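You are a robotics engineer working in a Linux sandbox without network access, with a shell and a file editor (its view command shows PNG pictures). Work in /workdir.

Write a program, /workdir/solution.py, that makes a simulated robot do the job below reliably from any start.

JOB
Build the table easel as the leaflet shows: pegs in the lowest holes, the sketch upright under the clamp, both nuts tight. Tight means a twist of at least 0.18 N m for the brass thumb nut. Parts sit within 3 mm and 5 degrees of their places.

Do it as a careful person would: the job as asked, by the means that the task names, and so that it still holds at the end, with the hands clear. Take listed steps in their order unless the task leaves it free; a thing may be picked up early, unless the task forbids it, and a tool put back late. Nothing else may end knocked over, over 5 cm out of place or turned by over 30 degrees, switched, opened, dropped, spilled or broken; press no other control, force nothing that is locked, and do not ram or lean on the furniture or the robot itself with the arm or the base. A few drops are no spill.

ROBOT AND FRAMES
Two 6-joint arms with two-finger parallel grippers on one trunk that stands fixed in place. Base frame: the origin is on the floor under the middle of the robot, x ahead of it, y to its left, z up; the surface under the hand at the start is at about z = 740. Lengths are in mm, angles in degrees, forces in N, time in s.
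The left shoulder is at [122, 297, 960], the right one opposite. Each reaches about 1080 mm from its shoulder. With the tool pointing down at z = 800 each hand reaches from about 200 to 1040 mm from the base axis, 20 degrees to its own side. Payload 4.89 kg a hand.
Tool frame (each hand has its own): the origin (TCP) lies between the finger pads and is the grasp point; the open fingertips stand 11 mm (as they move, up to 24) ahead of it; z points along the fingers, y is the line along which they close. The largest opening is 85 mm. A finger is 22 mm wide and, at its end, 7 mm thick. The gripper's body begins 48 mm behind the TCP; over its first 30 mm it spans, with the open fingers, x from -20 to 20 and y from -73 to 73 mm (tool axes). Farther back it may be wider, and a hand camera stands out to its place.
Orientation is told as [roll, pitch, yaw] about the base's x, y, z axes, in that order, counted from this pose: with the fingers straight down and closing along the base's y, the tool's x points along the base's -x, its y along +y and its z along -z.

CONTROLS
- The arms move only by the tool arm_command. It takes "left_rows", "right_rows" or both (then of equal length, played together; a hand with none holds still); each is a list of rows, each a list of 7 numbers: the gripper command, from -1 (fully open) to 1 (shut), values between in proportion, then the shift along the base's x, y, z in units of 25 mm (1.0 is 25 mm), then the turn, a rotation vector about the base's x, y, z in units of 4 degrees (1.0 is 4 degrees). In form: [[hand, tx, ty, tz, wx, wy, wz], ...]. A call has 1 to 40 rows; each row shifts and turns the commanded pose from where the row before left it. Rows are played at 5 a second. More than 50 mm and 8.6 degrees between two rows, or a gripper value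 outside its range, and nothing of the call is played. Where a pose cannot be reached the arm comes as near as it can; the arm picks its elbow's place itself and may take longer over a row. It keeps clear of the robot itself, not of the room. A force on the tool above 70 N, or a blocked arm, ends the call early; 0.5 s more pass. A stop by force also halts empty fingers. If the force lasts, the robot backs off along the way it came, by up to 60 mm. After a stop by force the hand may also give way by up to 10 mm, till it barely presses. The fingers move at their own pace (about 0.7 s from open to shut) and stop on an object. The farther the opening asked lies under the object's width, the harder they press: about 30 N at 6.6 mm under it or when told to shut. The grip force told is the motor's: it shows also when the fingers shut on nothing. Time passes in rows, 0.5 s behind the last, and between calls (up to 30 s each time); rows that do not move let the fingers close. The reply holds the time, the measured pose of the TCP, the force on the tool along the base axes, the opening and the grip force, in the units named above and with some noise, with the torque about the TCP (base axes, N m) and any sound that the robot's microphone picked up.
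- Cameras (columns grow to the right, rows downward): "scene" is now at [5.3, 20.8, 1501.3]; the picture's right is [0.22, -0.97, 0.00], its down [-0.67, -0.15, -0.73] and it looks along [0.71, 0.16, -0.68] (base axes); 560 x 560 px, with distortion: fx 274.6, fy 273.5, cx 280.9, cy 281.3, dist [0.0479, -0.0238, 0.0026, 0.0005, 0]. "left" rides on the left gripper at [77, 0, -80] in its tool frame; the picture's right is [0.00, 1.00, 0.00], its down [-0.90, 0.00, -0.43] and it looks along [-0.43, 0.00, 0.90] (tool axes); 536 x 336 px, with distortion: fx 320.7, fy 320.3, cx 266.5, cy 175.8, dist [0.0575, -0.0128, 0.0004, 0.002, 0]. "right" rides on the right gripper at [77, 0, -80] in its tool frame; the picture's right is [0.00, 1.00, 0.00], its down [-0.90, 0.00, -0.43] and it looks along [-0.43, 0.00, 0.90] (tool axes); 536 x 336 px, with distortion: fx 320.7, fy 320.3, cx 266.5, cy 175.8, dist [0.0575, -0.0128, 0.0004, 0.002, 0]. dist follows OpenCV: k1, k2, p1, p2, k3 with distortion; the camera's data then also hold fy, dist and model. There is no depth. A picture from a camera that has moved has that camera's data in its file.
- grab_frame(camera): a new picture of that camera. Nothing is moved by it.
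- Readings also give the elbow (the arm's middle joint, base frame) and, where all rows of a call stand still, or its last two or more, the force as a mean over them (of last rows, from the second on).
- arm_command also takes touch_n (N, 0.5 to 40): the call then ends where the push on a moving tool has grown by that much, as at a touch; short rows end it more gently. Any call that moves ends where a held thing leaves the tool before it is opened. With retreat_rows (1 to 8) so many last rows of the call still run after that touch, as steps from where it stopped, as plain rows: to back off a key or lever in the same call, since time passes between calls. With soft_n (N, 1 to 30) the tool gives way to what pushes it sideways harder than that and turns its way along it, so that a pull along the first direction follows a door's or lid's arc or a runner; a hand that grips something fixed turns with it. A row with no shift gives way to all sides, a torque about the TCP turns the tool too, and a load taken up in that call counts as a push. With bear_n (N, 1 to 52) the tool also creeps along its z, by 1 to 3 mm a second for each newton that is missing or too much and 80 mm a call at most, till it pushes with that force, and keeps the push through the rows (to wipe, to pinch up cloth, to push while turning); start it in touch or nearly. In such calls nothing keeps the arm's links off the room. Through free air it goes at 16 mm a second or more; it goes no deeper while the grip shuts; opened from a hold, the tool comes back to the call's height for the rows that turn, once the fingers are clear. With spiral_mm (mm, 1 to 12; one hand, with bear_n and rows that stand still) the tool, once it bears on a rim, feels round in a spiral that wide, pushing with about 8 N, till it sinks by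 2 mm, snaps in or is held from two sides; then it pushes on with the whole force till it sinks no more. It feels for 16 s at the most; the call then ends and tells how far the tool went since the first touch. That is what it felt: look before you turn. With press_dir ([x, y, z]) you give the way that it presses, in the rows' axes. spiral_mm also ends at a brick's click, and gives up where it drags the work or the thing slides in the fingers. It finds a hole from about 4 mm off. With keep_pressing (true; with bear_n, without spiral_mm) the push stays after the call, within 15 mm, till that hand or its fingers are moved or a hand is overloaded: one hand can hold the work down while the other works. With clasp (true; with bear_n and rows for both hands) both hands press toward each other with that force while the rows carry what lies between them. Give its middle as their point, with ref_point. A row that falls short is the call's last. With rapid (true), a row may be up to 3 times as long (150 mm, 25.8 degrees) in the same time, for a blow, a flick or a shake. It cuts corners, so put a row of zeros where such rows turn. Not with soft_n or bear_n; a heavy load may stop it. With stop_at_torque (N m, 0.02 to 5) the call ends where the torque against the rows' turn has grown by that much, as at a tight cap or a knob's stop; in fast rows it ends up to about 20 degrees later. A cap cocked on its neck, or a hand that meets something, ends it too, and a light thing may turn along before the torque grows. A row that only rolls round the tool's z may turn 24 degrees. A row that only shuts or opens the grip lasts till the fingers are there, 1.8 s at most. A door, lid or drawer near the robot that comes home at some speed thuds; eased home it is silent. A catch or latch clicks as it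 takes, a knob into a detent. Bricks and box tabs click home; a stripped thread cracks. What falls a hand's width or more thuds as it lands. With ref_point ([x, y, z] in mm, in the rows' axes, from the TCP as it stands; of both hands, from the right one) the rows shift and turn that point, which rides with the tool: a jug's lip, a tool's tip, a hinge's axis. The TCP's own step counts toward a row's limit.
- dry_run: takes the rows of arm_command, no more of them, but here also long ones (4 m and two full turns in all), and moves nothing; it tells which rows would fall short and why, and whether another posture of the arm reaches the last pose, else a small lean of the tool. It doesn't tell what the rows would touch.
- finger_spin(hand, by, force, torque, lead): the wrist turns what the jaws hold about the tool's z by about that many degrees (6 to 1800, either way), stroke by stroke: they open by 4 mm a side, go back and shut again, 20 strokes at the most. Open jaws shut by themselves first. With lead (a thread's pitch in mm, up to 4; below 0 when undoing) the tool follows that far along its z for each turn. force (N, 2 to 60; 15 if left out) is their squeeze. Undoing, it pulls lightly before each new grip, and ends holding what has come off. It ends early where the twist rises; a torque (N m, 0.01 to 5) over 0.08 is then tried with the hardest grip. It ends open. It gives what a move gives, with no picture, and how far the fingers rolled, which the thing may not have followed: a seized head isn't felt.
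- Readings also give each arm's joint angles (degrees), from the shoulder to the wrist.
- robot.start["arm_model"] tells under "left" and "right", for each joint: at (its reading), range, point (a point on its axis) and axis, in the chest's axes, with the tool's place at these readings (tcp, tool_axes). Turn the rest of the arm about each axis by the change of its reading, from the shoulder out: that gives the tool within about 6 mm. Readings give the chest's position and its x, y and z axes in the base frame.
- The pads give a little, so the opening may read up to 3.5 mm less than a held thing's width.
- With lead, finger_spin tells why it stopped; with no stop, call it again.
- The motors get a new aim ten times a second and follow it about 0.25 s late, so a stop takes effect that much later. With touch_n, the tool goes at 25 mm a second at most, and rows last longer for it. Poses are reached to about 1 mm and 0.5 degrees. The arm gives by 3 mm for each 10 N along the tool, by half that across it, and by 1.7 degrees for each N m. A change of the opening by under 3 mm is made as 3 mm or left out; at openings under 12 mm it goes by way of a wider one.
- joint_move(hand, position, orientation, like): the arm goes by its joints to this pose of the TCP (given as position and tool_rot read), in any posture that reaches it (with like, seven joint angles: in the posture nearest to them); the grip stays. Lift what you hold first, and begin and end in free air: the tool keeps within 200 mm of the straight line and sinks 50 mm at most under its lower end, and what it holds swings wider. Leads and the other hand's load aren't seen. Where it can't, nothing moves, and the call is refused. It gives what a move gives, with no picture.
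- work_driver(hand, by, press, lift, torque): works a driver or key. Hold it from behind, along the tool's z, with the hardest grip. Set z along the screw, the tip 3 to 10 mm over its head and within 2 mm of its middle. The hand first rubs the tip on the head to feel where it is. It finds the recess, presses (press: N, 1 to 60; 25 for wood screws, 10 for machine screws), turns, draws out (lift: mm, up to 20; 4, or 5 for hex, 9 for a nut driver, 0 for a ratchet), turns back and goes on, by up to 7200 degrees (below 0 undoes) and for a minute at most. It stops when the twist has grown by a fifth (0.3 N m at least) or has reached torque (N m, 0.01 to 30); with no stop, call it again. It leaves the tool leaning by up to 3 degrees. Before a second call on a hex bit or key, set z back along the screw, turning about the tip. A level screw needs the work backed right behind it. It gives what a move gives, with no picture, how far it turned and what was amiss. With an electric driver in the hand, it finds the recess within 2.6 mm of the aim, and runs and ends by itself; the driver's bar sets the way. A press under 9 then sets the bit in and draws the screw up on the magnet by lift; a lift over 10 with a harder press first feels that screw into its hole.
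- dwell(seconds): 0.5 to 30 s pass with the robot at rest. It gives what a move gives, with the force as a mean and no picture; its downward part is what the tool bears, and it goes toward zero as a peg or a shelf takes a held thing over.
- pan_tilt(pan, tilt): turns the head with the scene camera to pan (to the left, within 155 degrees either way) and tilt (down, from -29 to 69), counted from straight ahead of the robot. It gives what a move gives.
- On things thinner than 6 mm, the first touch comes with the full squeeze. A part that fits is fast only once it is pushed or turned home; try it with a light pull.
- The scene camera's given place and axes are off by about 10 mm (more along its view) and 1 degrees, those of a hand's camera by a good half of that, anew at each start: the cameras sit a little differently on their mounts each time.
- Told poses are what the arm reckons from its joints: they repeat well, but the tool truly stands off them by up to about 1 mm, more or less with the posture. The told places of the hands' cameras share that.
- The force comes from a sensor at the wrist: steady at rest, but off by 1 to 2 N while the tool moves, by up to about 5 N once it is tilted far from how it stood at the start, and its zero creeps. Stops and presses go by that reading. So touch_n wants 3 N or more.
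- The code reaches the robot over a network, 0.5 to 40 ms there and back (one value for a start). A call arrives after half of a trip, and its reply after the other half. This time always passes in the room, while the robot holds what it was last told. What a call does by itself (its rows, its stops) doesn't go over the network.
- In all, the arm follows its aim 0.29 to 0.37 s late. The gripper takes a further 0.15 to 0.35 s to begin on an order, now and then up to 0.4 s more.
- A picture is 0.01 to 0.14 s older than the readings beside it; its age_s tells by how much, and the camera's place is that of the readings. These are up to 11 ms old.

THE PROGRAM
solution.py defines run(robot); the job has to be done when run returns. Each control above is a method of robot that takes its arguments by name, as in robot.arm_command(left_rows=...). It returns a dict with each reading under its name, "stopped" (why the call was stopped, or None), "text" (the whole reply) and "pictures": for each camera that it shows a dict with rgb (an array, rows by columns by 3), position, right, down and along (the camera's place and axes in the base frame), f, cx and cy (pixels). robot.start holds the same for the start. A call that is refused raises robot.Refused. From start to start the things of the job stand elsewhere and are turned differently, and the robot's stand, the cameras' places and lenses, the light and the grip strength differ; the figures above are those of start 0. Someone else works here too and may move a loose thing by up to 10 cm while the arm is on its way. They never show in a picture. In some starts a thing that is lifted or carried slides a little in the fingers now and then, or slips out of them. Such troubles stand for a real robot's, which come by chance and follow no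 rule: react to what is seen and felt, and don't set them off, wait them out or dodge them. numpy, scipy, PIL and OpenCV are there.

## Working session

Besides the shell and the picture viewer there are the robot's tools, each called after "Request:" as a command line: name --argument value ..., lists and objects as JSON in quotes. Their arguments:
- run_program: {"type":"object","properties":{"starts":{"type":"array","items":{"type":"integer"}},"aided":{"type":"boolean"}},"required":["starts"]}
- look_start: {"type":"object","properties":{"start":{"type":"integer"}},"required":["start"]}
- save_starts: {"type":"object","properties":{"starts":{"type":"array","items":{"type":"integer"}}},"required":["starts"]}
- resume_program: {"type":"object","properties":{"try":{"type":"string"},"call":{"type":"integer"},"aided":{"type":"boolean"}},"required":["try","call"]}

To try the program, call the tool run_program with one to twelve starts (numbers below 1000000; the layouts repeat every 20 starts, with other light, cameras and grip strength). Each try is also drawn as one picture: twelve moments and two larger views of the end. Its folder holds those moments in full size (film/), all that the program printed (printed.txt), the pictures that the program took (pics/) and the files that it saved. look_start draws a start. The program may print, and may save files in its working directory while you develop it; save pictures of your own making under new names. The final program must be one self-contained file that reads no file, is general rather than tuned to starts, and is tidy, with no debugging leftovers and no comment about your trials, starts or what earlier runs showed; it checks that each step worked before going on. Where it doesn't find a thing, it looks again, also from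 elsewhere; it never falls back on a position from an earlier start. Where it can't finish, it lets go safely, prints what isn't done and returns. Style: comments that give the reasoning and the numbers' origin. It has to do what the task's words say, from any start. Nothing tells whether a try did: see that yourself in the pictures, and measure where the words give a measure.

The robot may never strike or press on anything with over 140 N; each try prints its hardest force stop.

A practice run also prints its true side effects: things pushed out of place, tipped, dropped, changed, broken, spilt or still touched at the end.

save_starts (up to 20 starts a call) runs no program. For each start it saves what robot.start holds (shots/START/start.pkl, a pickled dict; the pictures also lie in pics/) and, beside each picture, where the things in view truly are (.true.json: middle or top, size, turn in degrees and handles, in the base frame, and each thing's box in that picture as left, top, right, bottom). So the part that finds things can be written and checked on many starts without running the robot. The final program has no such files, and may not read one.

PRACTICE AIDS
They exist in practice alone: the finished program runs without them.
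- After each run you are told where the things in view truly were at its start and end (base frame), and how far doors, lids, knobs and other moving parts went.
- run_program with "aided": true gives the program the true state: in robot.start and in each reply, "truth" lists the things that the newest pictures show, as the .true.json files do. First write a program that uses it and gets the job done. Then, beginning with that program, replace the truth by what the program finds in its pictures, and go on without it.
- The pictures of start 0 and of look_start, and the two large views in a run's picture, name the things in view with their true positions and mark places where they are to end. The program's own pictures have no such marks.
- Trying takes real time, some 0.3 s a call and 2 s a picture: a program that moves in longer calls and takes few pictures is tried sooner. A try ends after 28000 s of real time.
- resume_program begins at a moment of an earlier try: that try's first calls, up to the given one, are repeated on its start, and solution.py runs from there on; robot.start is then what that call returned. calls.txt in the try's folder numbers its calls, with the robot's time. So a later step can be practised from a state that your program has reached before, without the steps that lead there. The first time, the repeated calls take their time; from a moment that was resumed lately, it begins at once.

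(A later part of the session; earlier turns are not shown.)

```bash
cd /workdir/dev; grep -n -B4 -A22 'TROUBLE the cup is not' ../runs/045_start150/log.txt | grep -v 'found\|seat\|arrived' | sed -n 14,75p | cut -c1-170; echo; grep -n 'cup' ../runs/045_start155/log.txt | cut -c1-150 | head -20
```

```text
164- 367.2     close 0.84 [753.53 331.39 822.06] tilt 90.00
166- 389.4   hunt cup 0.76 [ 602.08 -357.09  762.42] 5
167- 389.4     close 0.87 [ 601.29 -357.22  763.53] tilt 86.30
--
523-1276.5 == checkpoint 15
524-1276.5 take cup right merit -11.3 cost 10.0 opening 69
526-1281.2 sight cup [ 0.19  5.23  0.09 -0.    0.    0.96] 0.43
527:1281.2 TROUBLE the cup is not where it was 
539-1337.5   hunt cup 0.78 [ 601.48 -357.2   762.42] 5
540-1337.5     close 0.86 [ 601.25 -357.19  763.5 ] tilt 86.30
541-1337.5 == checkpoint 115
542-1337.5 take cup right merit -19.3 cost 10.0 opening 69
544-1346.4 sight cup [ 0.39  5.02  0.12 -0.    0.    0.18] 0.37
545:1346.4 TROUBLE the cup is not where it was 
557-1403.4   hunt cup 0.78 [ 601.64 -357.23  762.42] 5
558-1403.4     close 0.86 [ 601.18 -357.51  763.43] tilt 86.30
559-1403.4 == checkpoint 215
560-1403.4 take cup right merit -27.3 cost 10.0 opening 69
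562-1412.4 sight cup [ 0.33  0.24  0.06 -0.    0.    0.12] 0.72
563-1415.5   down [-0.49  0.06  0.54  0.24 -0.1  -0.16] [0.3 0.6 0.4] None 
564-1417.1   shut [-0.28  0.16  0.46  0.27  0.2  -0.08] 46.80 28.10 [0.34 0.51 0.48]
566-1421.7   in hand [-0.28  0.    0.02  0.    0.   -0.01] 0.95
567-1425.9    # right ['stopped in row 18 (right hand): TOUCH'] [ 2.2  0.6 -0.5] 46.80

25:  36.2   found cup 0.86 [ 518.68 -251.26  740.11] 0
29:  36.2   spot [675.26 117.81] 19 0 164.15 cup
30:  36.2   spot [595. 100.] 0 0 127.00 cup
31:  36.2   spot [595. 130.] 10 0 85.49 cup
83: 170.7 take cup right merit -12.3 cost 10.0 opening 69
86: 177.5 sight cup [-0.85  0.13  0.66 -0.   -0.   -0.  ] 0.89
93: 195.7 LAID cup True [ 540. -240.  762.] [-1.    0.    0.06]
125: 298.2   hunt cup 0.53 [998.41 254.61 762.  ] 3
127: 314.2   hunt cup 0.37 [598.9  498.63 762.  ] 5
130: 336.7   hunt cup 0.33 [961.8   77.12 762.  ] 3
133: 357.8   hunt cup 0.31 [684.53 403.85 762.  ] 5
514:1374.2 TROUBLE no cup is in sight 
528:1430.4   hunt cup 0.39 [1024.66  249.8   762.  ] 2
534:1448.6 TROUBLE no cup is in sight 
548:1508.1   hunt cup 0.44 [1016.61  247.57  762.  ] 2
551:1519.9   hunt cup 0.42 [1028.08  311.43  762.  ] 2
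```

```bash
cd /workdir/dev; ls ../runs/045_start150 | grep cup | tr '\n' ' '; echo; ls ../runs/045_start155 | grep -i 'cup\|trouble' | tr '\n' ' '; echo;  ls ../runs/045_start155/pics | tail -3; cat p7_sight.py
```

```text
s001_sight_cup.jpg s003_hunt_cup.jpg s005_sight_cup.jpg s008_sight_cup.jpg s009_sight_cup.jpg s012_hunt_cup.jpg s071_sight_cup.jpg s073_hunt_cup.jpg s074_sight_cup.jpg s076_hunt_cup.jpg s077_sight_cup.jpg s078_sight_cup.jpg s079_line_cup.jpg s080_done_cup.jpg 
s004_sight_cup.jpg s006_trouble.jpg s008_hunt_cup.jpg s009_hunt_cup.jpg s010_hunt_cup.jpg s011_hunt_cup.jpg s073_done_cup.jpg s074_done_cup.jpg s075_done_cup.jpg s076_done_cup.jpg s077_done_cup.jpg s078_trouble.jpg s079_hunt_cup.jpg s080_done_cup.jpg s081_done_cup.jpg s082_done_cup.jpg s083_done_cup.jpg s084_done_cup.jpg s085_trouble.jpg s086_hunt_cup.jpg s087_hunt_cup.jpg 
734_left.png
736_left.json
736_left.png


# ---------------------------------------------------------------------------
# Finding things: by colour in a plan of the table, then exactly by their edges.
# ---------------------------------------------------------------------------
TEAL, GREY, WOOD, DARK, BRASS, FOUND, UNKNOWN = range(7)
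# How far a resting thing's pose may be off, in mm and degrees. From afar, its height is better
# taken from what it lies on; close up, the arm's own error of up to 1 mm shows in it.
FROM_AFAR = (10, 10, 1e-3, 1e-3, 1e-3, 5)
CLOSE_UP = (10, 10, 0.7, 1e-3, 1e-3, 5)

# Kind: colour, the heights it may lie at, and the ways it can rest. The first of each is
# how the kit is laid out; the others count once the thing has fallen or is missed.
# Big things come first, as what they cover is left out of the search for the next.
LOOKS = {
    "base": (WOOD, [0], [shift()]),
    "leaflet": (GREY, [0], [shift()]),
    "canvas": (GREY, [8, 0], [shift(), rx(90), rx(-90)]),
    "block": (DARK, [0], [shift()]),
    "ledge": (WOOD, [0], [shift(), rx(173), rx(90), rx(-90), ry(90), ry(-90)]),
    "clamp": (WOOD, [0], [shift(), FLIP, rx(90), rx(-90), ry(90), ry(-90)]),
    "upright": (WOOD, [0], [ry(90) @ rz(90), ry(90)]),
    "rail": (WOOD, [0], [shift(), rx(90), ry(90)]),
    "cup": (GREY, [0], [shift(), FLIP, ry(86.3)]),
    "nut": (BRASS, [20, 0], [shift(), FLIP, ry(90)]),
    "washer": (BRASS, [28, 20, 0], [shift()]),
    "peg": (DARK, [0, 20], [shift(), ry(90)]),
}


def colours(view):
    """Each pixel's colour class. Against the table top, the first two tints are about
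    (0.32, 0) for white and steel, (0.52, -0.33) for beech, (0.56, -0.22) for walnut and
    (0.58, -0.8) for brass; beech is lighter than the table and walnut darker."""
    red, blue, light = np.moveaxis(view.tints() - view.arm.teal, 2, 0)
    bare = np.hypot(red, blue) < 0.1
    light = light - (np.median(light[bare]) if bare.mean() > 0.03 else 0)     # the exposure follows the view
    # Where red is overexposed, the other two tints have to tell what is not table.
    red = np.where((view.rgb[..., 0] > 250) & ((blue < -0.15) | (light > 0.25)), np.maximum(red, 0.4), red)
    warm = (red > 0.2) & (blue < -0.22 * red)
    return np.select([view.blind, warm & (blue < -0.55), warm & (light > -0.15), warm, red > 0.18],
                     [UNKNOWN, BRASS, WOOD, DARK, GREY], TEAL).astype(np.uint8)


def share(traces):
    """The share of the edge points that have a step within a pixel."""
    return sum(t.worth[np.abs(t.miss) < 1].sum() for t in traces) / (sum(t.worth.sum() for t in traces) + 3)


def fit(views, things, pivot, sigma, screens=(), reaches=(8, 4, 2.5)):
    """The move, along and about the pivot's axes, that lays the things on their edges
    together, and the share of the edges that are then met."""
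    def move(x):
        return pivot @ twist(x) @ inv(pivot)

    pairs = list(itertools.product(views, things))
    x, traces = adjust([(v, t.shape, [*screens, *(s for o in things if o is not t for s in o.solids())]) for v, t in pairs],
                       lambda x: [inv(v.pose) @ move(x) @ t.pose for v, t in pairs], sigma, reaches)
    return move(x), share(traces)


def sketch_seen(views, pose):
    """From -1 to 1: whether the canvas's front shows the yellow lemons over the blue band.
    Its edges look the same from all sides, so this tells its front and its top."""
    votes = []
    for view in views:
        if unit(apply(inv(pose), view.pose[:3, 3]))[1] < -0.2:
            blue = view.tints()[..., 1] - view.arm.teal[1]
            for xs, z, low, high in (((-35, -20, 15, 30), 52, -9, -0.4), ((-80, -70, 70, 80), 9, 0.15, 9)):
                uv = view.project(apply(pose, [(x, -8, z) for x in xs]))
                votes += [low < blue[int(v), int(u)] < high for u, v in uv[view.shows(uv)]]
    return (2 * sum(votes) - len(votes)) / (len(votes) + 2)


def figure(kind, rest):
    """A resting thing from above: its pose under the middle of its biggest solid's top,
    and that top's length, width and height."""
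    if kind == "leaflet":       # it slopes, so only the strip along its foot is at one height
        return shift(0, -20, 0), 425, 40, 10
    solids = placed(SHAPES[kind], rest)
    floor = min(corners(*s)[:, 2].min() for s in solids)
    points = corners(*max(solids, key=lambda s: round(np.prod(s[1]))))
    length, width = np.ptp(points[:, :2], axis=0)
    if kind in ROUND and abs(rest[2, 2]) > 0.9:     # from the inscribed square to one of equal area
        length = width = 1.26 * width
    return moved(rest, [*-points[:, :2].mean(0), -floor]), length, width, points[:, 2].max() - floor


def distinct(found, apart):
    """Of rows (score, place, ...), best first, those that lie apart from all better ones."""
    kept = []
    for row in sorted(found, key=lambda row: -row[0]):
        if all(np.hypot(*(row[1] - other[1])[:2, 3]) > apart for other in kept):
            kept.append(row)
    return kept


def locate(views, kind, places, screens):
    """How a fallen thing lies over one of the places on the table: the share of its edges met,
    and its pose. It may lean on something, but needs 0.08 more of its edges to be believed so."""
    def trial(place, rest, leaning):
        under = figure(kind, rest)[0]
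        sigma = (10, 10, 6, 12, 12, 12) if leaning else (10, 10, 0.7, 1e-3, 1e-3, 12)
        move, edges = fit(views, [Thing(kind, place @ under)], place, sigma, screens, (14, 8, 4, 2.5))
        pose = move @ place @ under
        middle = Thing(kind, pose).middle()
        buried = hidden(middle[None], middle + Z, screens)[0]
        sketch = sketch_seen(views, pose) if kind == "canvas" else 0
        return edges - 0.08 * leaning - buried + 0.2 * sketch, pose, move @ place, rest

    _, heights, rests = LOOKS[kind]
    found = [trial(place @ shift(0, 0, lift) @ rz(yaw), rest, False)
             for place, lift, rest in itertools.product(places, {0, 20, *heights}, rests)
             for yaw in range(0, 360, 180 if kind not in ROUND else 360 if abs(rest[2, 2]) > 0.9 else 30)]
    found.sort(key=lambda row: -row[0])
    tilts = [shift()] + [turn(sign * np.array(v)) for sign in (-1, 1) for v in ((16, 0, 0), (0, 6, 0), (0, 14, 0))]
    found += [trial(level, tilt @ rest, True) for _, _, level, rest in found[:4] for tilt in tilts]
    return max(found, key=lambda row: row[0])[:2]


class Plan:
    """The table from above, pieced together from several views."""
    CELL = 2.0
    XS, YS = np.arange(300, 1260, CELL), np.arange(-760, 840, CELL)

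    def __init__(self, views, table):
        self.views, self.table = views, table
        self.labels = [colours(v) for v in views]
        # The table top is the hull of the biggest teal patch; all beside it is left out.
        patches, n = ndimage.label(ndimage.binary_opening(self.layer({TEAL: 1}, 0) > 0.5, iterations=3))
        if not n:
            raise Trouble("the table is not in view")
        cells = np.argwhere(patches == 1 + np.bincount(patches.ravel())[1:].argmax())
        self.top = cv2.convexHull(cells.astype(np.int32))[:, 0] * self.CELL + [self.XS[0], self.YS[0]]
        for view, label in zip(views, self.labels):
            hits = view.at_height(np.indices(label.shape[::-1]).T, table)
            label[(inset(self.top, hits[:, :2]) < 0).reshape(label.shape)] = UNKNOWN

    def layer(self, worth, height):
        """For each cell at that height, the mean worth of the colours that the views show;
        those worth None are left out."""
        worth = np.array([worth.get(colour, 0) for colour in range(UNKNOWN)] + [None], np.float32)
        coarse = [axis.reshape(-1, 8).mean(1) for axis in (self.XS, self.YS)]
        grid = np.stack(np.meshgrid(*coarse, self.table + height, indexing="ij"), -1).reshape(-1, 3)
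        votes, seen = 0.0, 0.0
        for view, label in zip(self.views, self.labels):
            uv = view.project(grid).astype(np.float32).reshape(len(coarse[0]), -1, 2)
            cells = cv2.remap(label, cv2.resize(uv, (len(self.YS), len(self.XS))), None, cv2.INTER_NEAREST,
                              borderValue=UNKNOWN)
            votes, seen = votes + np.nan_to_num(worth)[cells], seen + np.isfinite(worth)[cells]
        return (votes / (seen + 0.2)).astype(np.float32)

    def search(self, colour, length, width, height):
        """Up to four places where a patch of that colour and size stands out from a 6 mm band
        round it, each with a score that is 1 for a full patch on the bare table."""
        # What is found already may hide a thing, but for brass it is rather the ground under
        # it. Where brass mirrors the lamp, it is as pale as beech.
        others = {FOUND: -0.5, DARK: -0.5, WOOD: 0.25} if colour == BRASS else {FOUND: None}
        layer = self.layer({**others, TEAL: -0.5, colour: 0.5}, height)
        space = min(2 + 0.1 * width, 8)
        sizes = [tuple(int((s + 2 * g) / self.CELL) | 1 for s in (width, length)) for g in (0, space, space + 6)]
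        areas = np.prod(sizes, axis=1).astype(np.float32)
        side = int(np.hypot(*layer.shape))
        peaks = []
        for yaw in np.arange(0, 180, 4) if length > 1.3 * width else [0]:
            M = cv2.getRotationMatrix2D((layer.shape[1] / 2, layer.shape[0] / 2), -yaw, 1)
            M[:, 2] += (side - np.array(layer.shape[::-1])) / 2
            turned = cv2.warpAffine(layer, M, (side, side))
            inner, middle, outer = (cv2.boxFilter(turned, -1, s, normalize=False) for s in sizes)
            scores = inner / areas[0] - (outer - middle) / (areas[2] - areas[1])
            for _ in range(4):
                _, score, _, at = cv2.minMaxLoc(scores)
                cv2.circle(scores, at, sizes[1][0], -1, -1)
                j, i = cv2.invertAffineTransform(M) @ [*at, 1]
                peaks.append((score, shift(self.XS[0] + i * self.CELL, self.YS[0] + j * self.CELL, self.table) @ rz(yaw)))
        least = max(0.12, 0.75 * max(score for score, _ in peaks))
        return distinct([peak for peak in peaks if peak[0] > least], 0.5 * length)[:4]

    def candidates(self, kind, anywhere):
        """Likely poses of a thing: the patch's score and place, and the pose under it."""
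        colour, heights, rests = LOOKS[kind]
        for lift, rest in itertools.product(*([heights, rests] if anywhere else [heights[:1], rests[:1]])):
            under, length, width, height = figure(kind, rest)
            for score, place in self.search(colour, length, width, lift + height):
                for yaw in (0, 180) if length > 1.3 * width else [0]:
                    yield score, place @ rz(yaw) @ shift(0, 0, lift), under

    def find(self, kind, screens, anywhere=False):
        """Where a thing may be, best first: a merit from 0 to 1, the place, and its pose there."""
        found = []
        for score, place, under in self.candidates(kind, anywhere):
            move, edges = fit(self.views, [Thing(kind, place @ under)], place, FROM_AFAR, screens)
            place = move @ place
            sketch = sketch_seen(self.views, place @ under) if kind == "canvas" else 0
            found.append((np.sqrt(score * edges) + 0.2 * sketch, place, place @ under))
        return distinct(found, 40)

    def brass(self, pose):
        """How much of a 12 mm square, 6 mm over the pose, shows brass."""
        i, j = ((pose[:2, 3] - [self.XS[0], self.YS[0]]) / self.CELL).astype(int)
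        return self.layer({BRASS: 1, FOUND: None}, pose[2, 3] + 6 - self.table)[i - 3:i + 4, j - 3:j + 4].mean()

    def strike_out(self, thing):
        """Leave out of further searches what a found thing covers, but for what lies on the
        block or on the front of the base."""
        for view, label in zip(self.views, self.labels):
            own = view.covered(thing.solids(), 3)
            if thing.kind == "block":
                own &= label == DARK
            if thing.kind == "base":
                own &= (label == WOOD) | ~view.covered([(thing.pose @ shift(0, -36, PLATE), (116, 40, 1))], 0)
            label[own] = FOUND


def inset(polygon, points):
    """How far each point lies inside a convex polygon that runs anticlockwise."""
    inward = unit(np.roll(polygon, -1, 0) - polygon)[:, ::-1] * [-1, 1]
    return (points @ inward.T - (polygon * inward).sum(1)).min(1)


def calibrate(arm, views, base, screens=()):
    """Measure the camera's mount and the base's pose together from views of the base, and
    in a second round also from the finger pads, which tie the camera to the TCP. Each view
    may be off by the arm's own error: 0.5 mm and 0.1 degrees. Returns the base's pose and
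    the share of its edges that were met."""
    pads = [(copy.copy(v), pad_shape(v.width), ()) for v in views]
    for view, _, _ in pads:
        view.blind = np.zeros_like(view.blind)

    def base_at(x):
        return base @ shift(*x[6:9]) @ rz(x[9])

    def poses(x):
        camera = arm.mount @ twist(x[:6])
        return [inv(v.tool @ twist(slip) @ camera) @ base_at(x)
                for v, slip in zip(views, x[10:].reshape(-1, 6))] + [inv(camera)] * len(pads)

    def by_pads(mount):
        x, traces = adjust(pads, lambda x: [inv(moved(mount, x))] * len(pads), [3, 3, 3], (6, 3, 2.5))
        return share(traces), moved(mount, x)

    sigma = [5, 5, 8, 0.8, 0.8, 0.8, 10, 10, 1.5, 3] + [0.5, 0.5, 0.5, 0.1, 0.1, 0.1] * len(views)
    for more, reaches in (([], (20, 14, 8, 4, 2.5)), (pads, (5, 2.5, 2.5))):
        if more:    # a pad has parallel edges 1 mm apart, so its fit starts from several sides
            starts = [moved(arm.mount, step) for step in itertools.product((-2, 2), (0,), (-3, 0, 3))]
            arm.mount = max(map(by_pads, starts), key=lambda found: found[0])[1]
            for view in views:
                view.hang()
        x, traces = adjust([(v, SHAPES["base"], screens) for v in views] + more, poses, sigma, reaches)
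        base, arm.mount = base_at(x), arm.mount @ twist(x[:6])
        for view in views:
            view.hang()
    log("  pads", share(traces[len(views):]))  #DEV
    return base, share(traces[:len(views)])
```

```bash
cd /workdir/dev; python3 - <<'E'
from mont import mont
import glob
R='/workdir/runs/045_start'
mont([R+'150/s009_sight_cup.jpg',R+'150/s071_sight_cup.jpg',R+'150/s074_sight_cup.jpg',R+'150/s077_sight_cup.jpg',R+'155/s004_sight_cup.jpg',R+'155/s005_sight_nut.jpg'],'/workdir/m0.png',2,0.6)
E
sed -n 83,135p ../runs/045_start155/log.txt | grep -v 'arrived\|seat' | cut -c1-150; sed -n 1,99p p2_shapes.py
```

```text
 170.7 take cup right merit -12.3 cost 10.0 opening 69
 177.5 sight cup [-0.85  0.13  0.66 -0.   -0.   -0.  ] 0.89
 180.6   down [ 0.07  0.82  0.77  0.07 -0.1   0.07] [-1.2  0.9  2.2] None 
 182.5   shut [ 0.    0.82  0.7   0.14 -0.1   0.14] 46.80 30.50 [-1.1   0.82  2.52]
 188.2   in hand [-0.52 -0.03 -0.12 -0.   -0.    0.  ] 0.84
 192.1    # right ['stopped in row 17 (right hand): TOUCH'] [-2.2  1.5  0.3] 46.80
 192.1   set down [0.83 1.13 1.11] [-2.1  1.2  2. ] stopped in row 17 (right hand): the force on the tool changed by as much as was asked; the command
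 195.7 LAID cup True [ 540. -240.  762.] [-1.    0.    0.06]
 195.7 LAID nut True
 195.7 take nut right merit 0.0 cost 0.0 opening 48
 201.4 sight nut [-0.63  0.92  0.44 -0.   -0.   -0.01] 0.94
 204.4   down [-1.17 -0.55  0.23  0.1  -0.   -0.04] [ 0.  -0.2  0.2] None 
 206.0   shut [-1.17 -0.55  0.23  0.1  -0.   -0.04] 26.70 30.70 [-0.07  0.42  0.64]
 217.0    # right ['heard: thud, thud'] [ 0.83  0.9  -0.12] 38.70
 217.0 TROUBLE parts were laid down overturned 
 251.7   found easel 0.96 [594.6  129.88 739.72]
 251.7   found leaflet 0.51 [904.05 470.45 739.72] -101
 251.7   found canvas 0.84 [ 791.12 -143.48  747.72] -84
 251.7   found block 0.87 [ 659.52 -140.73  739.72] 86
 251.7   found clamp 0.91 [806.36 359.69 745.12] 85
 251.7   found upright 0.89 [636.22 317.73 747.72] -170
 251.7   found upright 0.91 [524.71 272.88 747.72] -179
 251.7   found rail 0.84 [939.46 122.   739.72] 135
 251.7   found peg 0.76 [985.89 -19.98 739.72] 0
 251.7   found peg 0.42 [690.   574.31 739.72] 0
 279.2   hunt ledge 0.73 [692.89 479.   764.72] 5
 279.2     close 0.96 [692.75 479.46 765.21] tilt 90.00
 298.2   hunt cup 0.53 [998.41 254.61 762.  ] 3
 298.2     close 0.40 [1023.18  254.26  751.63] tilt 63.94
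 314.2   hunt cup 0.37 [598.9  498.63 762.  ] 5
 314.2     close 0.16 [602.46 502.03 783.02] tilt 86.30
 336.7   hunt cup 0.33 [961.8   77.12 762.  ] 3
 336.7     close 0.18 [969.47  76.2  782.67] tilt 98.38
 357.8   hunt cup 0.31 [684.53 403.85 762.  ] 5
 357.8     close 0.25 [673.98 401.18 782.81] tilt 86.30


# ---------------------------------------------------------------------------
# Shapes: the edges by which a thing is seen, and the solids by which it hides
# other things and stands in the hand's way.
# ---------------------------------------------------------------------------
class Shape:
    def __init__(self):
        self.samples = []   # point, tangent, worth, normals of the two faces at the edge
        self.rounds = []    # cylinders and cones, whose outline depends on the viewpoint
        self.solids = []    # (pose, half sizes) of boxes

    def edge(self, a, b, n1, n2=None, step=4.0):
        a, b = np.asarray(a, float), np.asarray(b, float)
        length = np.linalg.norm(b - a)
        n = max(3, int(length / step))
        inset = min(1.5, 0.2 * length) / length     # corners blur into the next edge
        worth = min(1, 60 / length)                 # a long edge also fits when slid along itself
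        for t in np.linspace(inset, 1 - inset, n):
            self.samples.append(np.r_[a + t * (b - a), (b - a) / length, worth, n1, n1 if n2 is None else n2])

    def box(self, size, pose, skip=()):
        """A box; skip names faces or pairs of faces ("-z", "+y+z") that show no edges."""
        half = np.asarray(size, float) / 2
        self.solids.append((pose, half))
        for i, j in ((0, 1), (0, 2), (1, 2)):
            k = 3 - i - j
            for si, sj in itertools.product((-1, 1), repeat=2):
                fi, fj = "-+"[si > 0] + "xyz"[i], "-+"[sj > 0] + "xyz"[j]
                if fi in skip or fj in skip or fi + fj in skip:
                    continue
                ends = np.zeros((2, 3))
                ends[:, i], ends[:, j], ends[:, k] = si * half[i], sj * half[j], (-half[k], half[k])
                self.edge(*apply(pose, ends), si * pose[:3, i], sj * pose[:3, j])

    def rim(self, pose, width, depth):
        """The rim of a square hole in the face whose outward normal is the pose's z."""
        corners = apply(pose, np.array([[-1, -1, 0], [1, -1, 0], [1, 1, 0], [-1, 1, 0]]) * [width / 2, depth / 2, 0])
        for a, b in zip(corners, np.roll(corners, -1, 0)):
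            self.edge(a, b, pose[:3, 2], step=2.0)

    def ring(self, pose, diameter, outer=False):
        """A round edge in the face whose outward normal is the pose's z."""
        for a in np.linspace(0, 2 * np.pi, int(np.clip(1.6 * diameter, 16, 56)), endpoint=False):
            out = pose[:3, :3] @ [np.cos(a), np.sin(a), 0]
            n = pose[:3, 2]
            self.samples.append(np.r_[pose[:3, 3] + out * diameter / 2, np.cross(n, out), 1, n, out if outer else n])

    def round(self, pose, z0, z1, d0, d1=None):
        """The side of a cylinder or cone along the pose's z."""
        d1 = d0 if d1 is None else d1
        self.rounds.append((pose, z0, z1, d0 / 2, d1 / 2))

    def seen_from(self, eye):
        """The edge points that face an eye given in the shape's frame, with tangents and worths."""
        if not isinstance(self.samples, np.ndarray):
            self.samples = np.array(self.samples).reshape(-1, 13)
        s = self.samples
        to_eye = unit(eye - s[:, :3])
        facing = np.c_[(s[:, 7:10] * to_eye).sum(1), (s[:, 10:] * to_eye).sum(1)]
        blunt = np.abs((s[:, 7:10] * s[:, 10:]).sum(1) - 0.9) < 0.09     # these show only as an outline
        s = s[(facing.max(1) > 0.12) & ~(blunt & (facing.min(1) > 0))]
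        rows = [s[:, :7]]
        for pose, z0, z1, r0, r1 in self.rounds:
            e = apply(inv(pose), eye)
            dist = np.hypot(e[0], e[1])
            r_eye = r0 + (r1 - r0) * (e[2] - z0) / (z1 - z0)
            if dist < 1.2 * abs(r_eye) + 0.2 * abs(e[2] - z0):
                continue
            t = np.linspace(0.1, 0.9, max(4, int((z1 - z0) / 2)))[:, None]
            for side in (-1, 1):
                a = np.arctan2(e[1], e[0]) + side * np.arccos(r_eye / dist)
                p0, p1 = apply(pose, [[r * np.cos(a), r * np.sin(a), z] for r, z in ((r0, z0), (r1, z1))])
                rows.append(np.c_[p0 + t * (p1 - p0), np.tile([*unit(p1 - p0), 1], (len(t), 1))])
        rows = np.vstack(rows)
        return rows[:, :3], rows[:, 3:6], rows[:, 6]


def hidden(points, eye, solids, grow=-0.3):
    """Which points lie behind one of the boxes, seen from the eye."""
    out = np.zeros(len(points), bool)
    for pose, half in solids:
        back = inv(pose)
        p, e = apply(back, points), apply(back, eye)
        d = e - p
        d[np.abs(d) < 1e-9] = 1e-9
        t0, t1 = (-half - grow - p) / d, (half + grow - p) / d
        near, far = np.minimum(t0, t1).max(1), np.maximum(t0, t1).min(1)
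        out |= (near < far) & (far > 0) & (near < 1)
    return out


def placed(shape, pose):
    """The shape's solids at a pose."""
    return [(pose @ p, half) for p, half in shape.solids]


def corners(pose, half):
    return apply(pose, list(itertools.product(*[(-h, h) for h in half])))
```

View /workdir/m0.png

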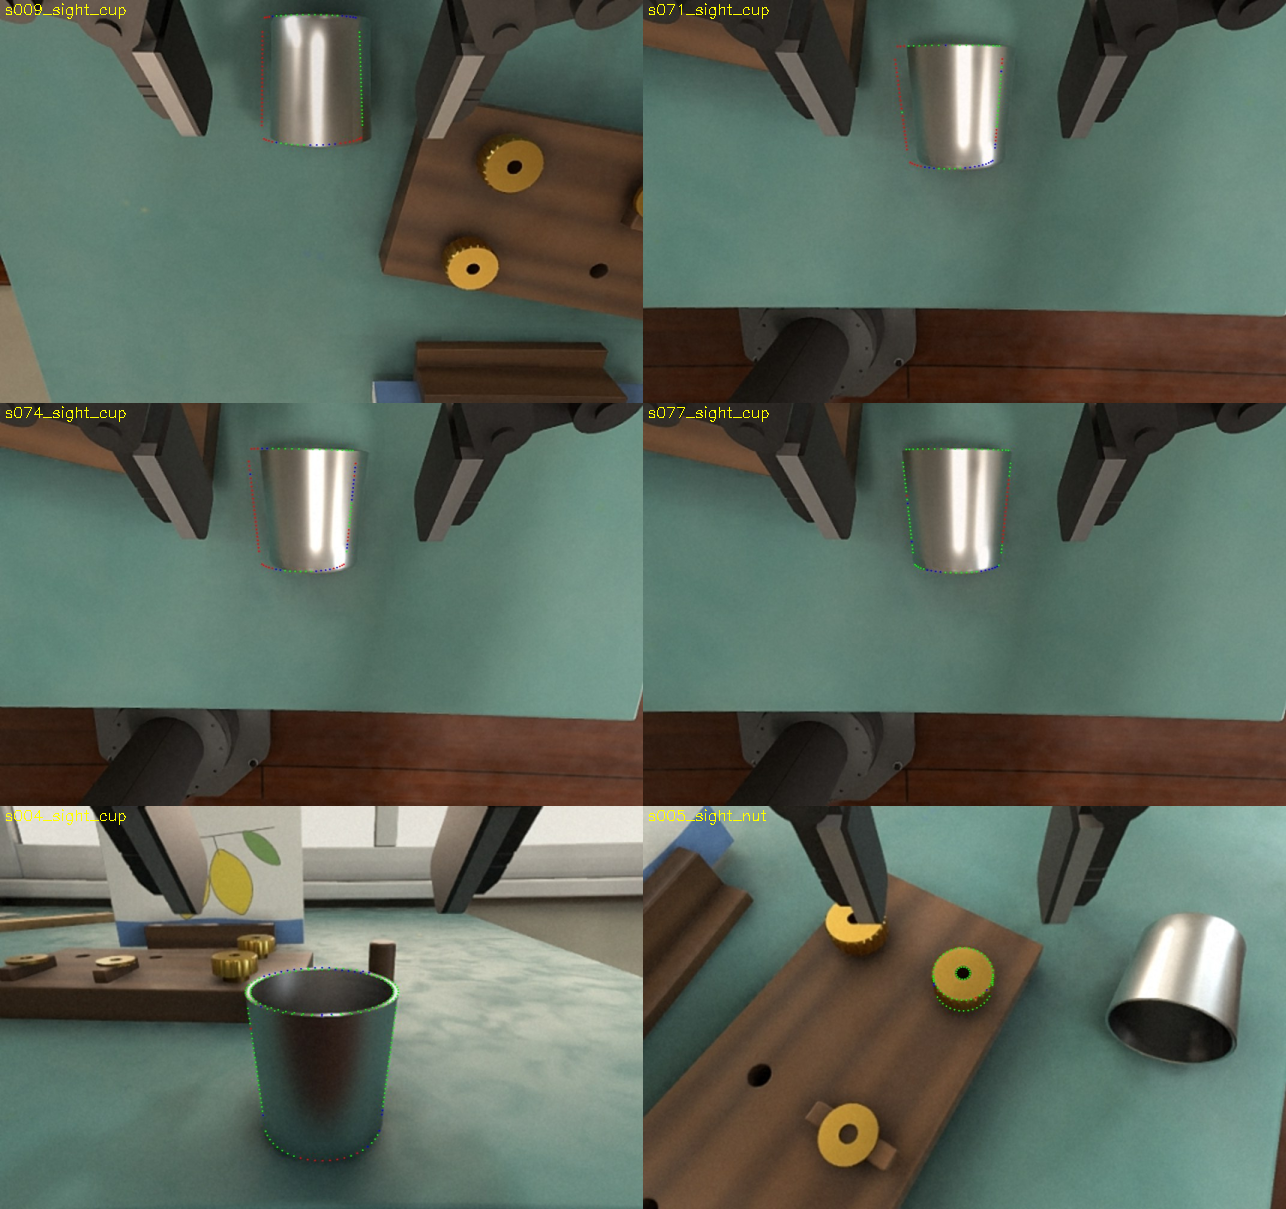

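```bash
cd /workdir/dev; cat vw.py; cat t_st.py; cat offline.py | head -50; python3 - <<'E'
import pickle,glob,cv2,numpy as np
fs=sorted(glob.glob('/workdir/runs/045_start155/v*.pkl')); out=[]
for f in fs:
    d=pickle.load(open(f,'rb'))
    if 215<d['time']<253: out.append((f[-7:-4],d['rgb']))
print([o[0] for o in out])
ims=[cv2.putText(o[1][:,:,::-1].copy(),o[0],(5,20),0,0.7,(0,255,255),2) for o in out[-12:]]
while len(ims)%3: ims.append(np.zeros_like(ims[0]))
cv2.imwrite('/workdir/m0.png',np.vstack([np.hstack(ims[i:i+3]) for i in range(0,len(ims),3)]))
E
```

```text
# offline access to the views kept by a dev run
import pickle,glob,offline
g=offline.load('x_dev.py'); globals().update({k:v for k,v in g.items() if not k.startswith('__')})
g['log']=lambda *a:print(*[('%.2f'%x if isinstance(x,float) else x) for x in a]); g['extra']=lambda a:''
def load(run,n):
    d=pickle.load(open(glob.glob(f'/workdir/runs/{run}*/v{n:03d}.pkl')[0] if isinstance(n,int) else n,'rb'))
    W=Job(offline.FakeRobot(0)); a=W.arms[d['side']=='right']; DEV['W']=W
    a.mount,a.teal,a.pose,a.aim,a.width,a.opening=d['mount'],d['teal'],d['tool'],d['tool'],d['width'],d['width']
    W.table,W.top=d['table'],d['top']
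    for k,p,pl,h in d['things']:
        t=Thing(k,p); t.place,t.held=pl,h; W.things.append(t)
        if k=='base': W.base=t
        if h is not None: a.load=t
    W.solids()
    return W,a,View(d,a)
def zoom(v,things,at,half=45,s=7,screens=()):
    c=v.project(at)[0].round().astype(int); x0,y0=np.clip(c-half,0,v.size-2*half)
    im=cv2.resize(np.ascontiguousarray(v.rgb[y0:y0+2*half,x0:x0+2*half,::-1]),None,fx=s,fy=s,interpolation=cv2.INTER_CUBIC)
    for th in things:
        t=Trace(v,th.shape,inv(v.pose)@th.pose,[*screens,*[b for o in things if o is not th for b in o.solids()]]).search(2.5); m=t.match(np.zeros(len(t.uv)),1)[0]
        for p,mm in zip(t.uv,m): cv2.circle(im,tuple((((p-[x0,y0]+.5)*s-.5)*16).round().astype(int)),26,(0,255,0) if abs(mm)<.7 else (255,0,0) if abs(mm)<2 else (0,0,255),-1,cv2.LINE_AA,4)
    return im
from offline import *
g=load('x_dev.py'); globals().update(g); g['log']=lambda *a:print(*[('%.2f'%x if isinstance(x,float) else x) for x in a]); g['extra']=lambda a:''
def state(run,n):
    W=Job(FakeRobot(0)); DEV['W']=W; restore(W,pickle.load(open(f'/workdir/runs/{run}/state_{n:02d}.pkl','rb')))
    for a in W.arms: a.pose=a.aim=a.rest
    return W
import pickle,glob,sys,os
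class FakeRobot:
    class Refused(Exception): pass
    def __init__(s,n=0): s.start=pickle.load(open(f'/workdir/shots/{n}/start.pkl','rb'))
def load(*extra):
    g={}
    src=''.join(open(p).read() for p in sorted(glob.glob('/workdir/dev/p[0-9]*_*.py')))
    for e in extra: src+='\n\n'+open('/workdir/dev/'+e).read()
    open('/tmp/all_%d.py'%os.getpid(),'w').write(src)
    exec(compile(src,'/tmp/all_%d.py'%os.getpid(),'exec'),g); return g
def views(g,s,W):
    out=[]
    for d in pickle.load(open(glob.glob(f'/workdir/runs/01[45]_start{s}/survey.pkl')[0],'rb')):
        a=W.arms[d['side']=='right']; a.pose,a.width=d['tool'],d['width']
        out.append(g['View'](dict(rgb=d['rgb'],f=d['f'][0],fy=d['f'][1],cx=d['c'][0],cy=d['c'][1],dist=d['dist']),a))
    return out
['032', '033', '034', '035', '036', '037', '038', '039', '040', '041', '042', '043', '044']
```

View /workdir/m0.png

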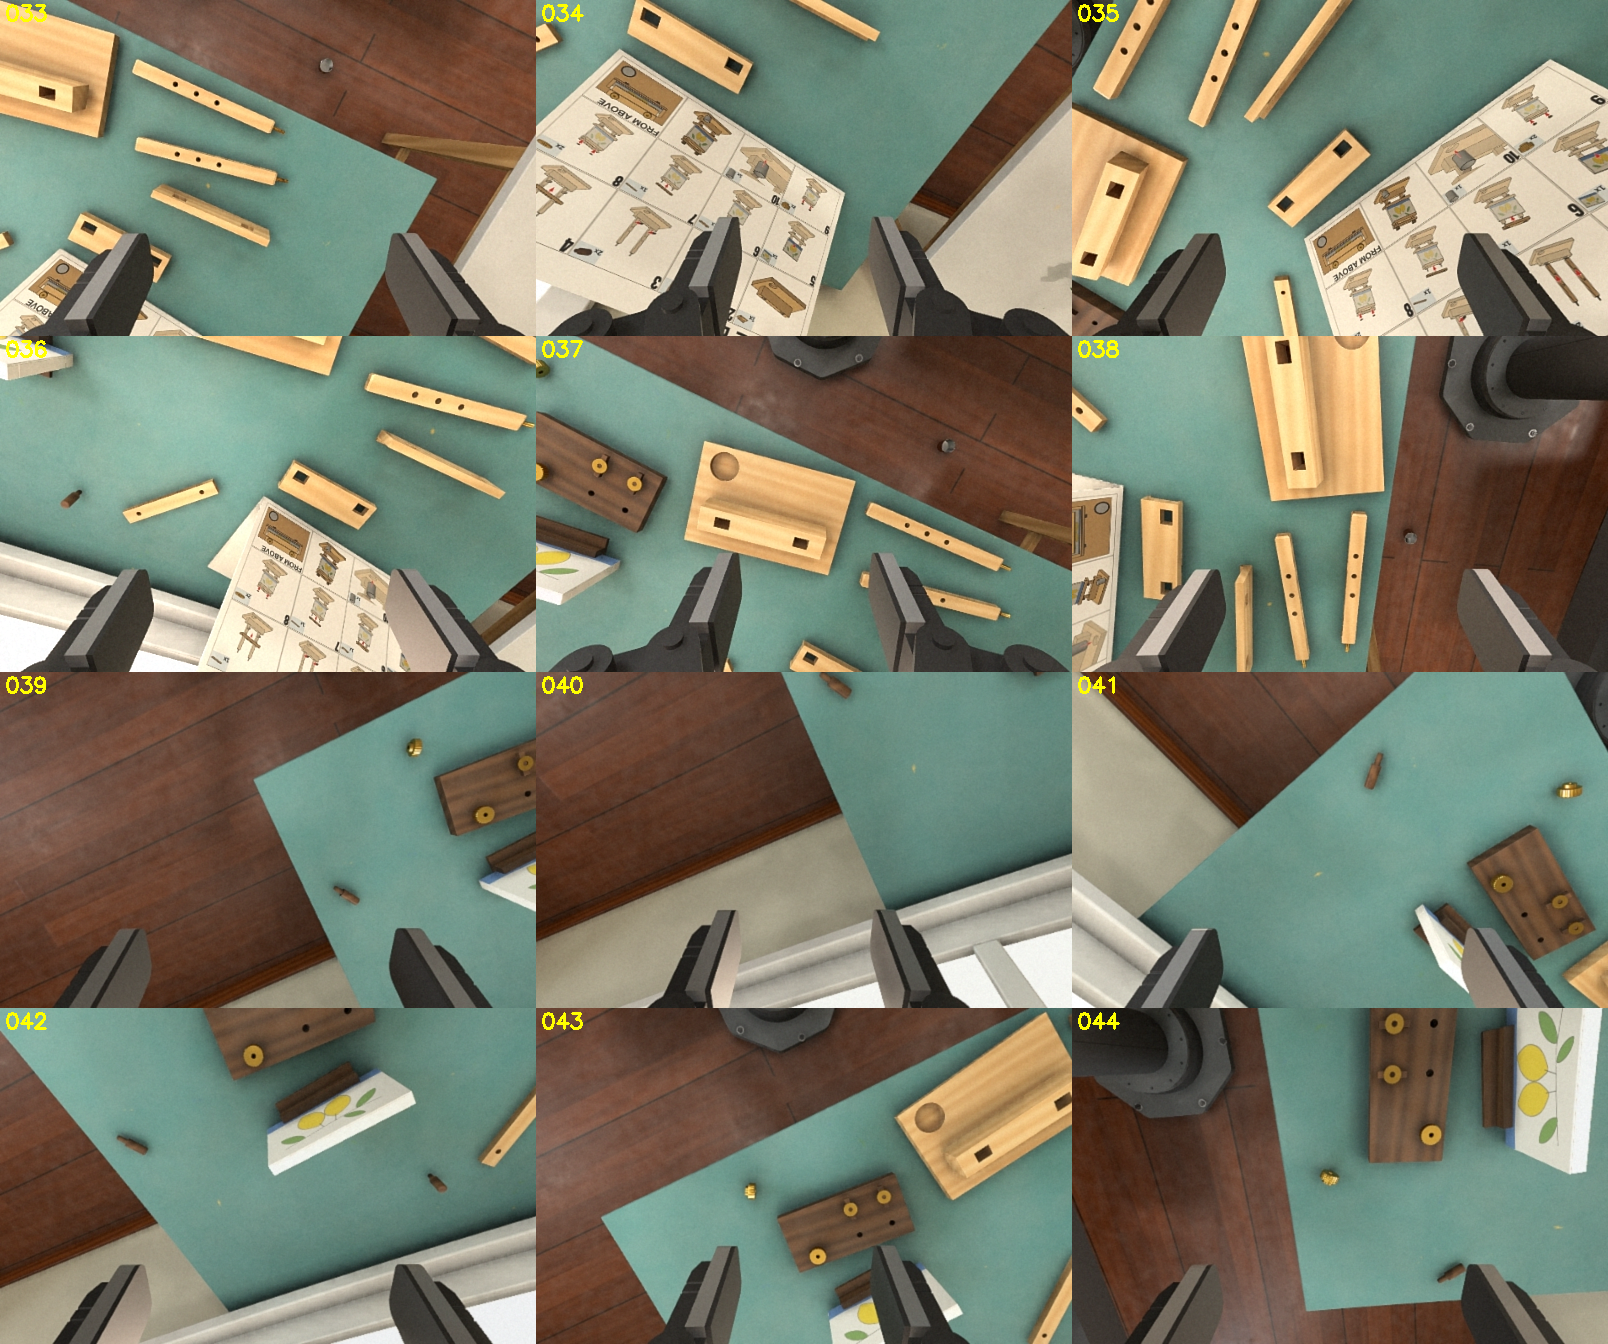

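```bash
cd /workdir/dev; cat > t_152.py <<'E'
from t_st import *
W=state('045_start152',107)
kind,place=STEPS[4]
among,hold,thing=W.best_way(kind,place)
print([ (h.arm.side,round(h.merit,1),h.grip.cost) for h in W.holds(thing,thing.pose,among)], len(W.holds(thing,thing.pose)))
arm=hold.arm; arm.opening=hold.opening
T=moved(thing.pose@hold.grip.entry,(0,0,HOVER)); P=W.route(arm,T); print(len(P))
for i in (10,12,14,len(P)-1):
    q,ch=arm.posture(P[i]); print(i,P[i][:3,3],P[i][:3,2],'q',q,'\n',ch, 'cam',(P[i]@CAMERA)[:3,3])
print(arm.points,arm.range)
E
python3 t_152.py; grep -h "robot's body" ../runs/0[34]*/log.txt | cut -c1-170 | awk '{$1="";print}' | sort | uniq -c | sort -rn | head; grep -l "robot's body" ../runs/0[34]*/log.txt
```

```text
[('left', np.float64(-8.4), 4)] 53
11
10 [458.33 313.03 819.76] [ 0.58 -0.2  -0.79] q [-17.48  24.08 160.42 216.77  68.73 -29.88] 
 [[ 227.66  465.53 1347.89]
 [ 198.3   456.28  957.1 ]
 [ 236.47  335.19  957.12]
 [ 317.07  360.52 1010.45]] cam [354.15 348.12 835.4 ]
      1  # left ["left hand out of reach, approached as far as the arm can: row 9 (row 9: the arm would meet the robot's body; short by 9.0 mm and 4.0 degrees)"] [-0.3 -
      1  # left ["left hand out of reach, approached as far as the arm can: row 7 (row 7: the arm would meet the robot's body; short by 6.0 mm and 3.0 degrees)"] [1.3 0.
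      1  # left ["left hand out of reach, approached as far as the arm can: row 15 (row 15: the arm would meet the robot's body; short by 9.0 mm and 4.0 degrees)"] [0.4
      1  # left ["left hand out of reach, approached as far as the arm can: row 15 (row 15: the arm would meet the robot's body; short by 7.0 mm and 3.0 degrees)"] [-0.3
      1  # left ["left hand out of reach, approached as far as the arm can: row 15 (row 15: the arm would meet the robot's body; short by 6.0 mm and 3.0 degrees)"] [-0.7
      1  # left ["left hand out of reach, approached as far as the arm can: row 15 (row 15: the arm would meet the robot's body; short by 10.0 mm and 4.0 degrees)"] [0.7
      1  # left ["left hand out of reach, approached as far as the arm can: row 15 (row 15: the arm would meet the robot's body; short by 10.0 mm and 4.0 degrees)"] [-0.
../runs/034_start68/log.txt
../runs/043_start132/log.txt
../runs/045_start152/log.txtTraceback (most recent call last):
  File "/workdir/dev/t_152.py", line 9, in <module>
    q,ch=arm.posture(P[i]); print(i,P[i][:3,3],P[i][:3,2],'q',q,'\n',ch, 'cam',(P[i]@CAMERA)[:3,3])
                     ~^^^
IndexError: list index out of range
```

```bash
cd /workdir/dev; cat > z_body.py <<'E'
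def run(robot):
    job=Job(robot); DEV['W']=job; rng=np.random.default_rng(int(np.asarray(robot.start['pictures']['scene']['rgb'],int).sum())%100000); out=[]
    for a in job.arms: job.park(a)
    while len(out)<450:
        arm=job.arms[len(out)%2]
        lean=rng.uniform(0,66); T=shift(rng.uniform(330,620),arm.sign*rng.uniform(-150,600),rng.uniform(760,1250))@rz(rng.uniform(0,360))@ry(lean)@rz(rng.uniform(0,360))@DOWN
        p=arm.posture(T)
        if p is None or arm.slack(p[0])<3 or min(p[1][1:,0].min(),T[0,3])>340: continue
        if job.room_along(arm,[T],job.obstacles(arm))<0: continue
        P=between(arm.aim,T,60,15)
        if job.room_along(arm,P,job.obstacles(arm))==-np.inf or len(P)>39: continue
        try: r=robot.dry_run(**{arm.side+'_rows':arm.rows(P)})
        except robot.Refused as e: continue
        out.append((arm.side,P,r['text'],{k:v for k,v in r.items() if 'short' in k}))
    pickle.dump(out,open('body.pkl','wb'))
E
python3 build.py z_body.py
```

```text
2343 lines
```

Request:
run_program --starts '[159,160]' --aided true

```text
start 159: the program ran to its end; ended at 22 s after 452 calls; force stops 0; side effects: none; picture: runs/046_start159/film.png
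truly, at the start (base frame, mm): easel base middle [619.0, 76.0, 770.0], turned -84.0 degrees; canvas ledge middle [652.0, 422.0, 749.0], turned -89.0 degrees; sketched canvas middle [764.0, -170.0, 811.0], turned -86.0 degrees; canvas clamp middle [730.0, 357.0, 749.0], turned -86.0 degrees; top rail middle [791.0, 379.0, 746.0], turned -89.0 degrees; steel water cup middle [474.0, -3.0, 765.0], turned -31.0 degrees; easel upright middle [508.0, 367.0, 748.0], turned 3.0 degrees; ledge peg middle [800.0, 62.0, 764.0], turned -117.0 degrees; brass washer middle [546.0, -107.0, 769.0], turned -85.0 degrees; easel upright middle [575.0, 370.0, 748.0], turned -4.0 degrees; ledge peg middle [917.0, -123.0, 764.0], turned 40.0 degrees; brass washer middle [550.0, -161.0, 769.0], turned -85.0 degrees; brass thumb nut middle [552.0, -236.0, 767.0], turned -85.0 degrees; brass thumb nut middle [608.0, -232.0, 767.0], turned -85.0 degrees; small parts block middle [575.0, -174.0, 754.0], turned -85.0 degrees; canvas holder middle [764.0, -170.0, 755.0], turned -86.0 degrees
truly, at the end (base frame, mm): easel base middle [619.0, 76.0, 770.0], turned -84.0 degrees; canvas ledge middle [652.0, 422.0, 749.0], turned -89.0 degrees; sketched canvas middle [764.0, -170.0, 811.0], turned -86.0 degrees; canvas clamp middle [730.0, 357.0, 749.0], turned -86.0 degrees; top rail middle [791.0, 379.0, 746.0], turned -89.0 degrees; steel water cup middle [474.0, -3.0, 765.0], turned -31.0 degrees; easel upright middle [508.0, 367.0, 748.0], turned 3.0 degrees; ledge peg middle [800.0, 62.0, 764.0], turned -117.0 degrees; brass washer middle [546.0, -107.0, 769.0], turned -85.0 degrees; easel upright middle [575.0, 370.0, 748.0], turned -4.0 degrees; ledge peg middle [917.0, -123.0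, 764.0], turned 40.0 degrees; brass washer middle [550.0, -161.0, 769.0], turned -85.0 degrees; brass thumb nut middle [552.0, -236.0, 767.0], turned -85.0 degrees; brass thumb nut middle [608.0, -232.0, 767.0], turned -85.0 degrees

start 160: the program ran to its end; ended at 24 s after 452 calls; force stops 0; side effects: none; picture: runs/046_start160/film.png
truly, at the start (base frame, mm): easel base middle [752.0, 100.0, 770.0], turned 88.0 degrees; canvas ledge middle [644.0, 440.0, 749.0], turned -88.0 degrees; sketched canvas middle [778.0, -161.0, 811.0], turned -98.0 degrees; canvas clamp middle [729.0, 328.0, 749.0], turned -80.0 degrees; top rail middle [807.0, 420.0, 746.0], turned -88.0 degrees; steel water cup middle [534.0, 151.0, 765.0], turned -10.0 degrees; easel upright middle [515.0, 489.0, 748.0], turned 4.0 degrees; ledge peg middle [927.0, -76.0, 764.0], turned 23.0 degrees; brass washer middle [533.0, -111.0, 769.0], turned -97.0 degrees; easel upright middle [579.0, 470.0, 748.0], turned -2.0 degrees; ledge peg middle [609.0, -35.0, 764.0], turned -93.0 degrees; brass washer middle [527.0, -166.0, 769.0], turned -97.0 degrees; brass thumb nut middle [514.0, -240.0, 767.0], turned -97.0 degrees; brass thumb nut middle [569.0, -246.0, 767.0], turned -97.0 degrees; small parts block middle [549.0, -183.0, 754.0], turned -97.0 degrees; canvas holder middle [778.0, -161.0, 755.0], turned -98.0 degrees
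truly, at the end (base frame, mm): easel base middle [752.0, 100.0, 770.0], turned 88.0 degrees; canvas ledge middle [644.0, 440.0, 749.0], turned -88.0 degrees; sketched canvas middle [778.0, -161.0, 811.0], turned -98.0 degrees; canvas clamp middle [729.0, 328.0, 749.0], turned -80.0 degrees; top rail middle [807.0, 420.0, 746.0], turned -88.0 degrees; steel water cup middle [534.0, 151.0, 765.0], turned -10.0 degrees; easel upright middle [515.0, 489.0, 748.0], turned 4.0 degrees; ledge peg middle [927.0, -76.0, 764.0], turned 23.0 degrees; brass washer middle [533.0, -111.0, 769.0], turned -97.0 degrees; easel upright middle [579.0, 470.0, 748.0], turned -2.0 degrees; ledge peg middle [609.0, -35.0, 764.0], turned -93.0 degrees; brass washer middle [527.0, -166.0, 769.0], turned -97.0 degrees; brass thumb nut middle [514.0, -240.0, 767.0], turned -97.0 degrees; brass thumb nut middle [569.0, -246.0, 767.0], turned -97.0 degrees
```

```bash
cd /workdir/dev; cat > t_body.py <<'E'
from t_st import *
import re,collections
W=Job(FakeRobot(0)); D=[d for s in (159,160) for d in pickle.load(open(f'/workdir/runs/046_start{s}/body.pkl','rb'))]
if __name__=='__main__':
    print(collections.Counter(re.sub(r'[-\d.]+','N',str(d[3]))[:130] for d in D).most_common(8))
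    print([d[3] for d in D if d[3]][:3])
E
python3 t_body.py | cut -c1-1800
```

```text
[('{}', 890), ('{\'right hand would fall short\': "row N (row N: the arm would meet the robot\'s body; short by N mm and N degrees; no clear posture ', 6), ('{\'left hand would fall short\': "row N (row N: the arm would meet the robot\'s body; short by N mm and N degrees; no clear posture r', 3), ("{'right hand would fall short': 'row N (row N: the arm would meet the other arm; short by N mm and N degrees; no clear posture rea", 1)]
[{'left hand would fall short': "row 8 (row 8: the arm would meet the robot's body; short by 14.0 mm and 12.0 degrees; no clear posture reaches the last pose from here; it does with the tool turned by [1.0, 6.0, 14.0] degrees about the base axes)"}, {'right hand would fall short': "row 8 (row 8: the arm would meet the robot's body; short by 23.0 mm and 8.0 degrees; no clear posture reaches the last pose from here; it does with the tool turned by [6.0, 13.0, -6.0] degrees about the base axes)"}, {'right hand would fall short': 'row 10 (row 10: the arm would meet the other arm; short by 5.0 mm and 1.0 degrees; no clear posture reaches the last pose from here; it does with the tool turned by [-8.0, -10.0, -9.0] degrees about the base axes)'}]
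```

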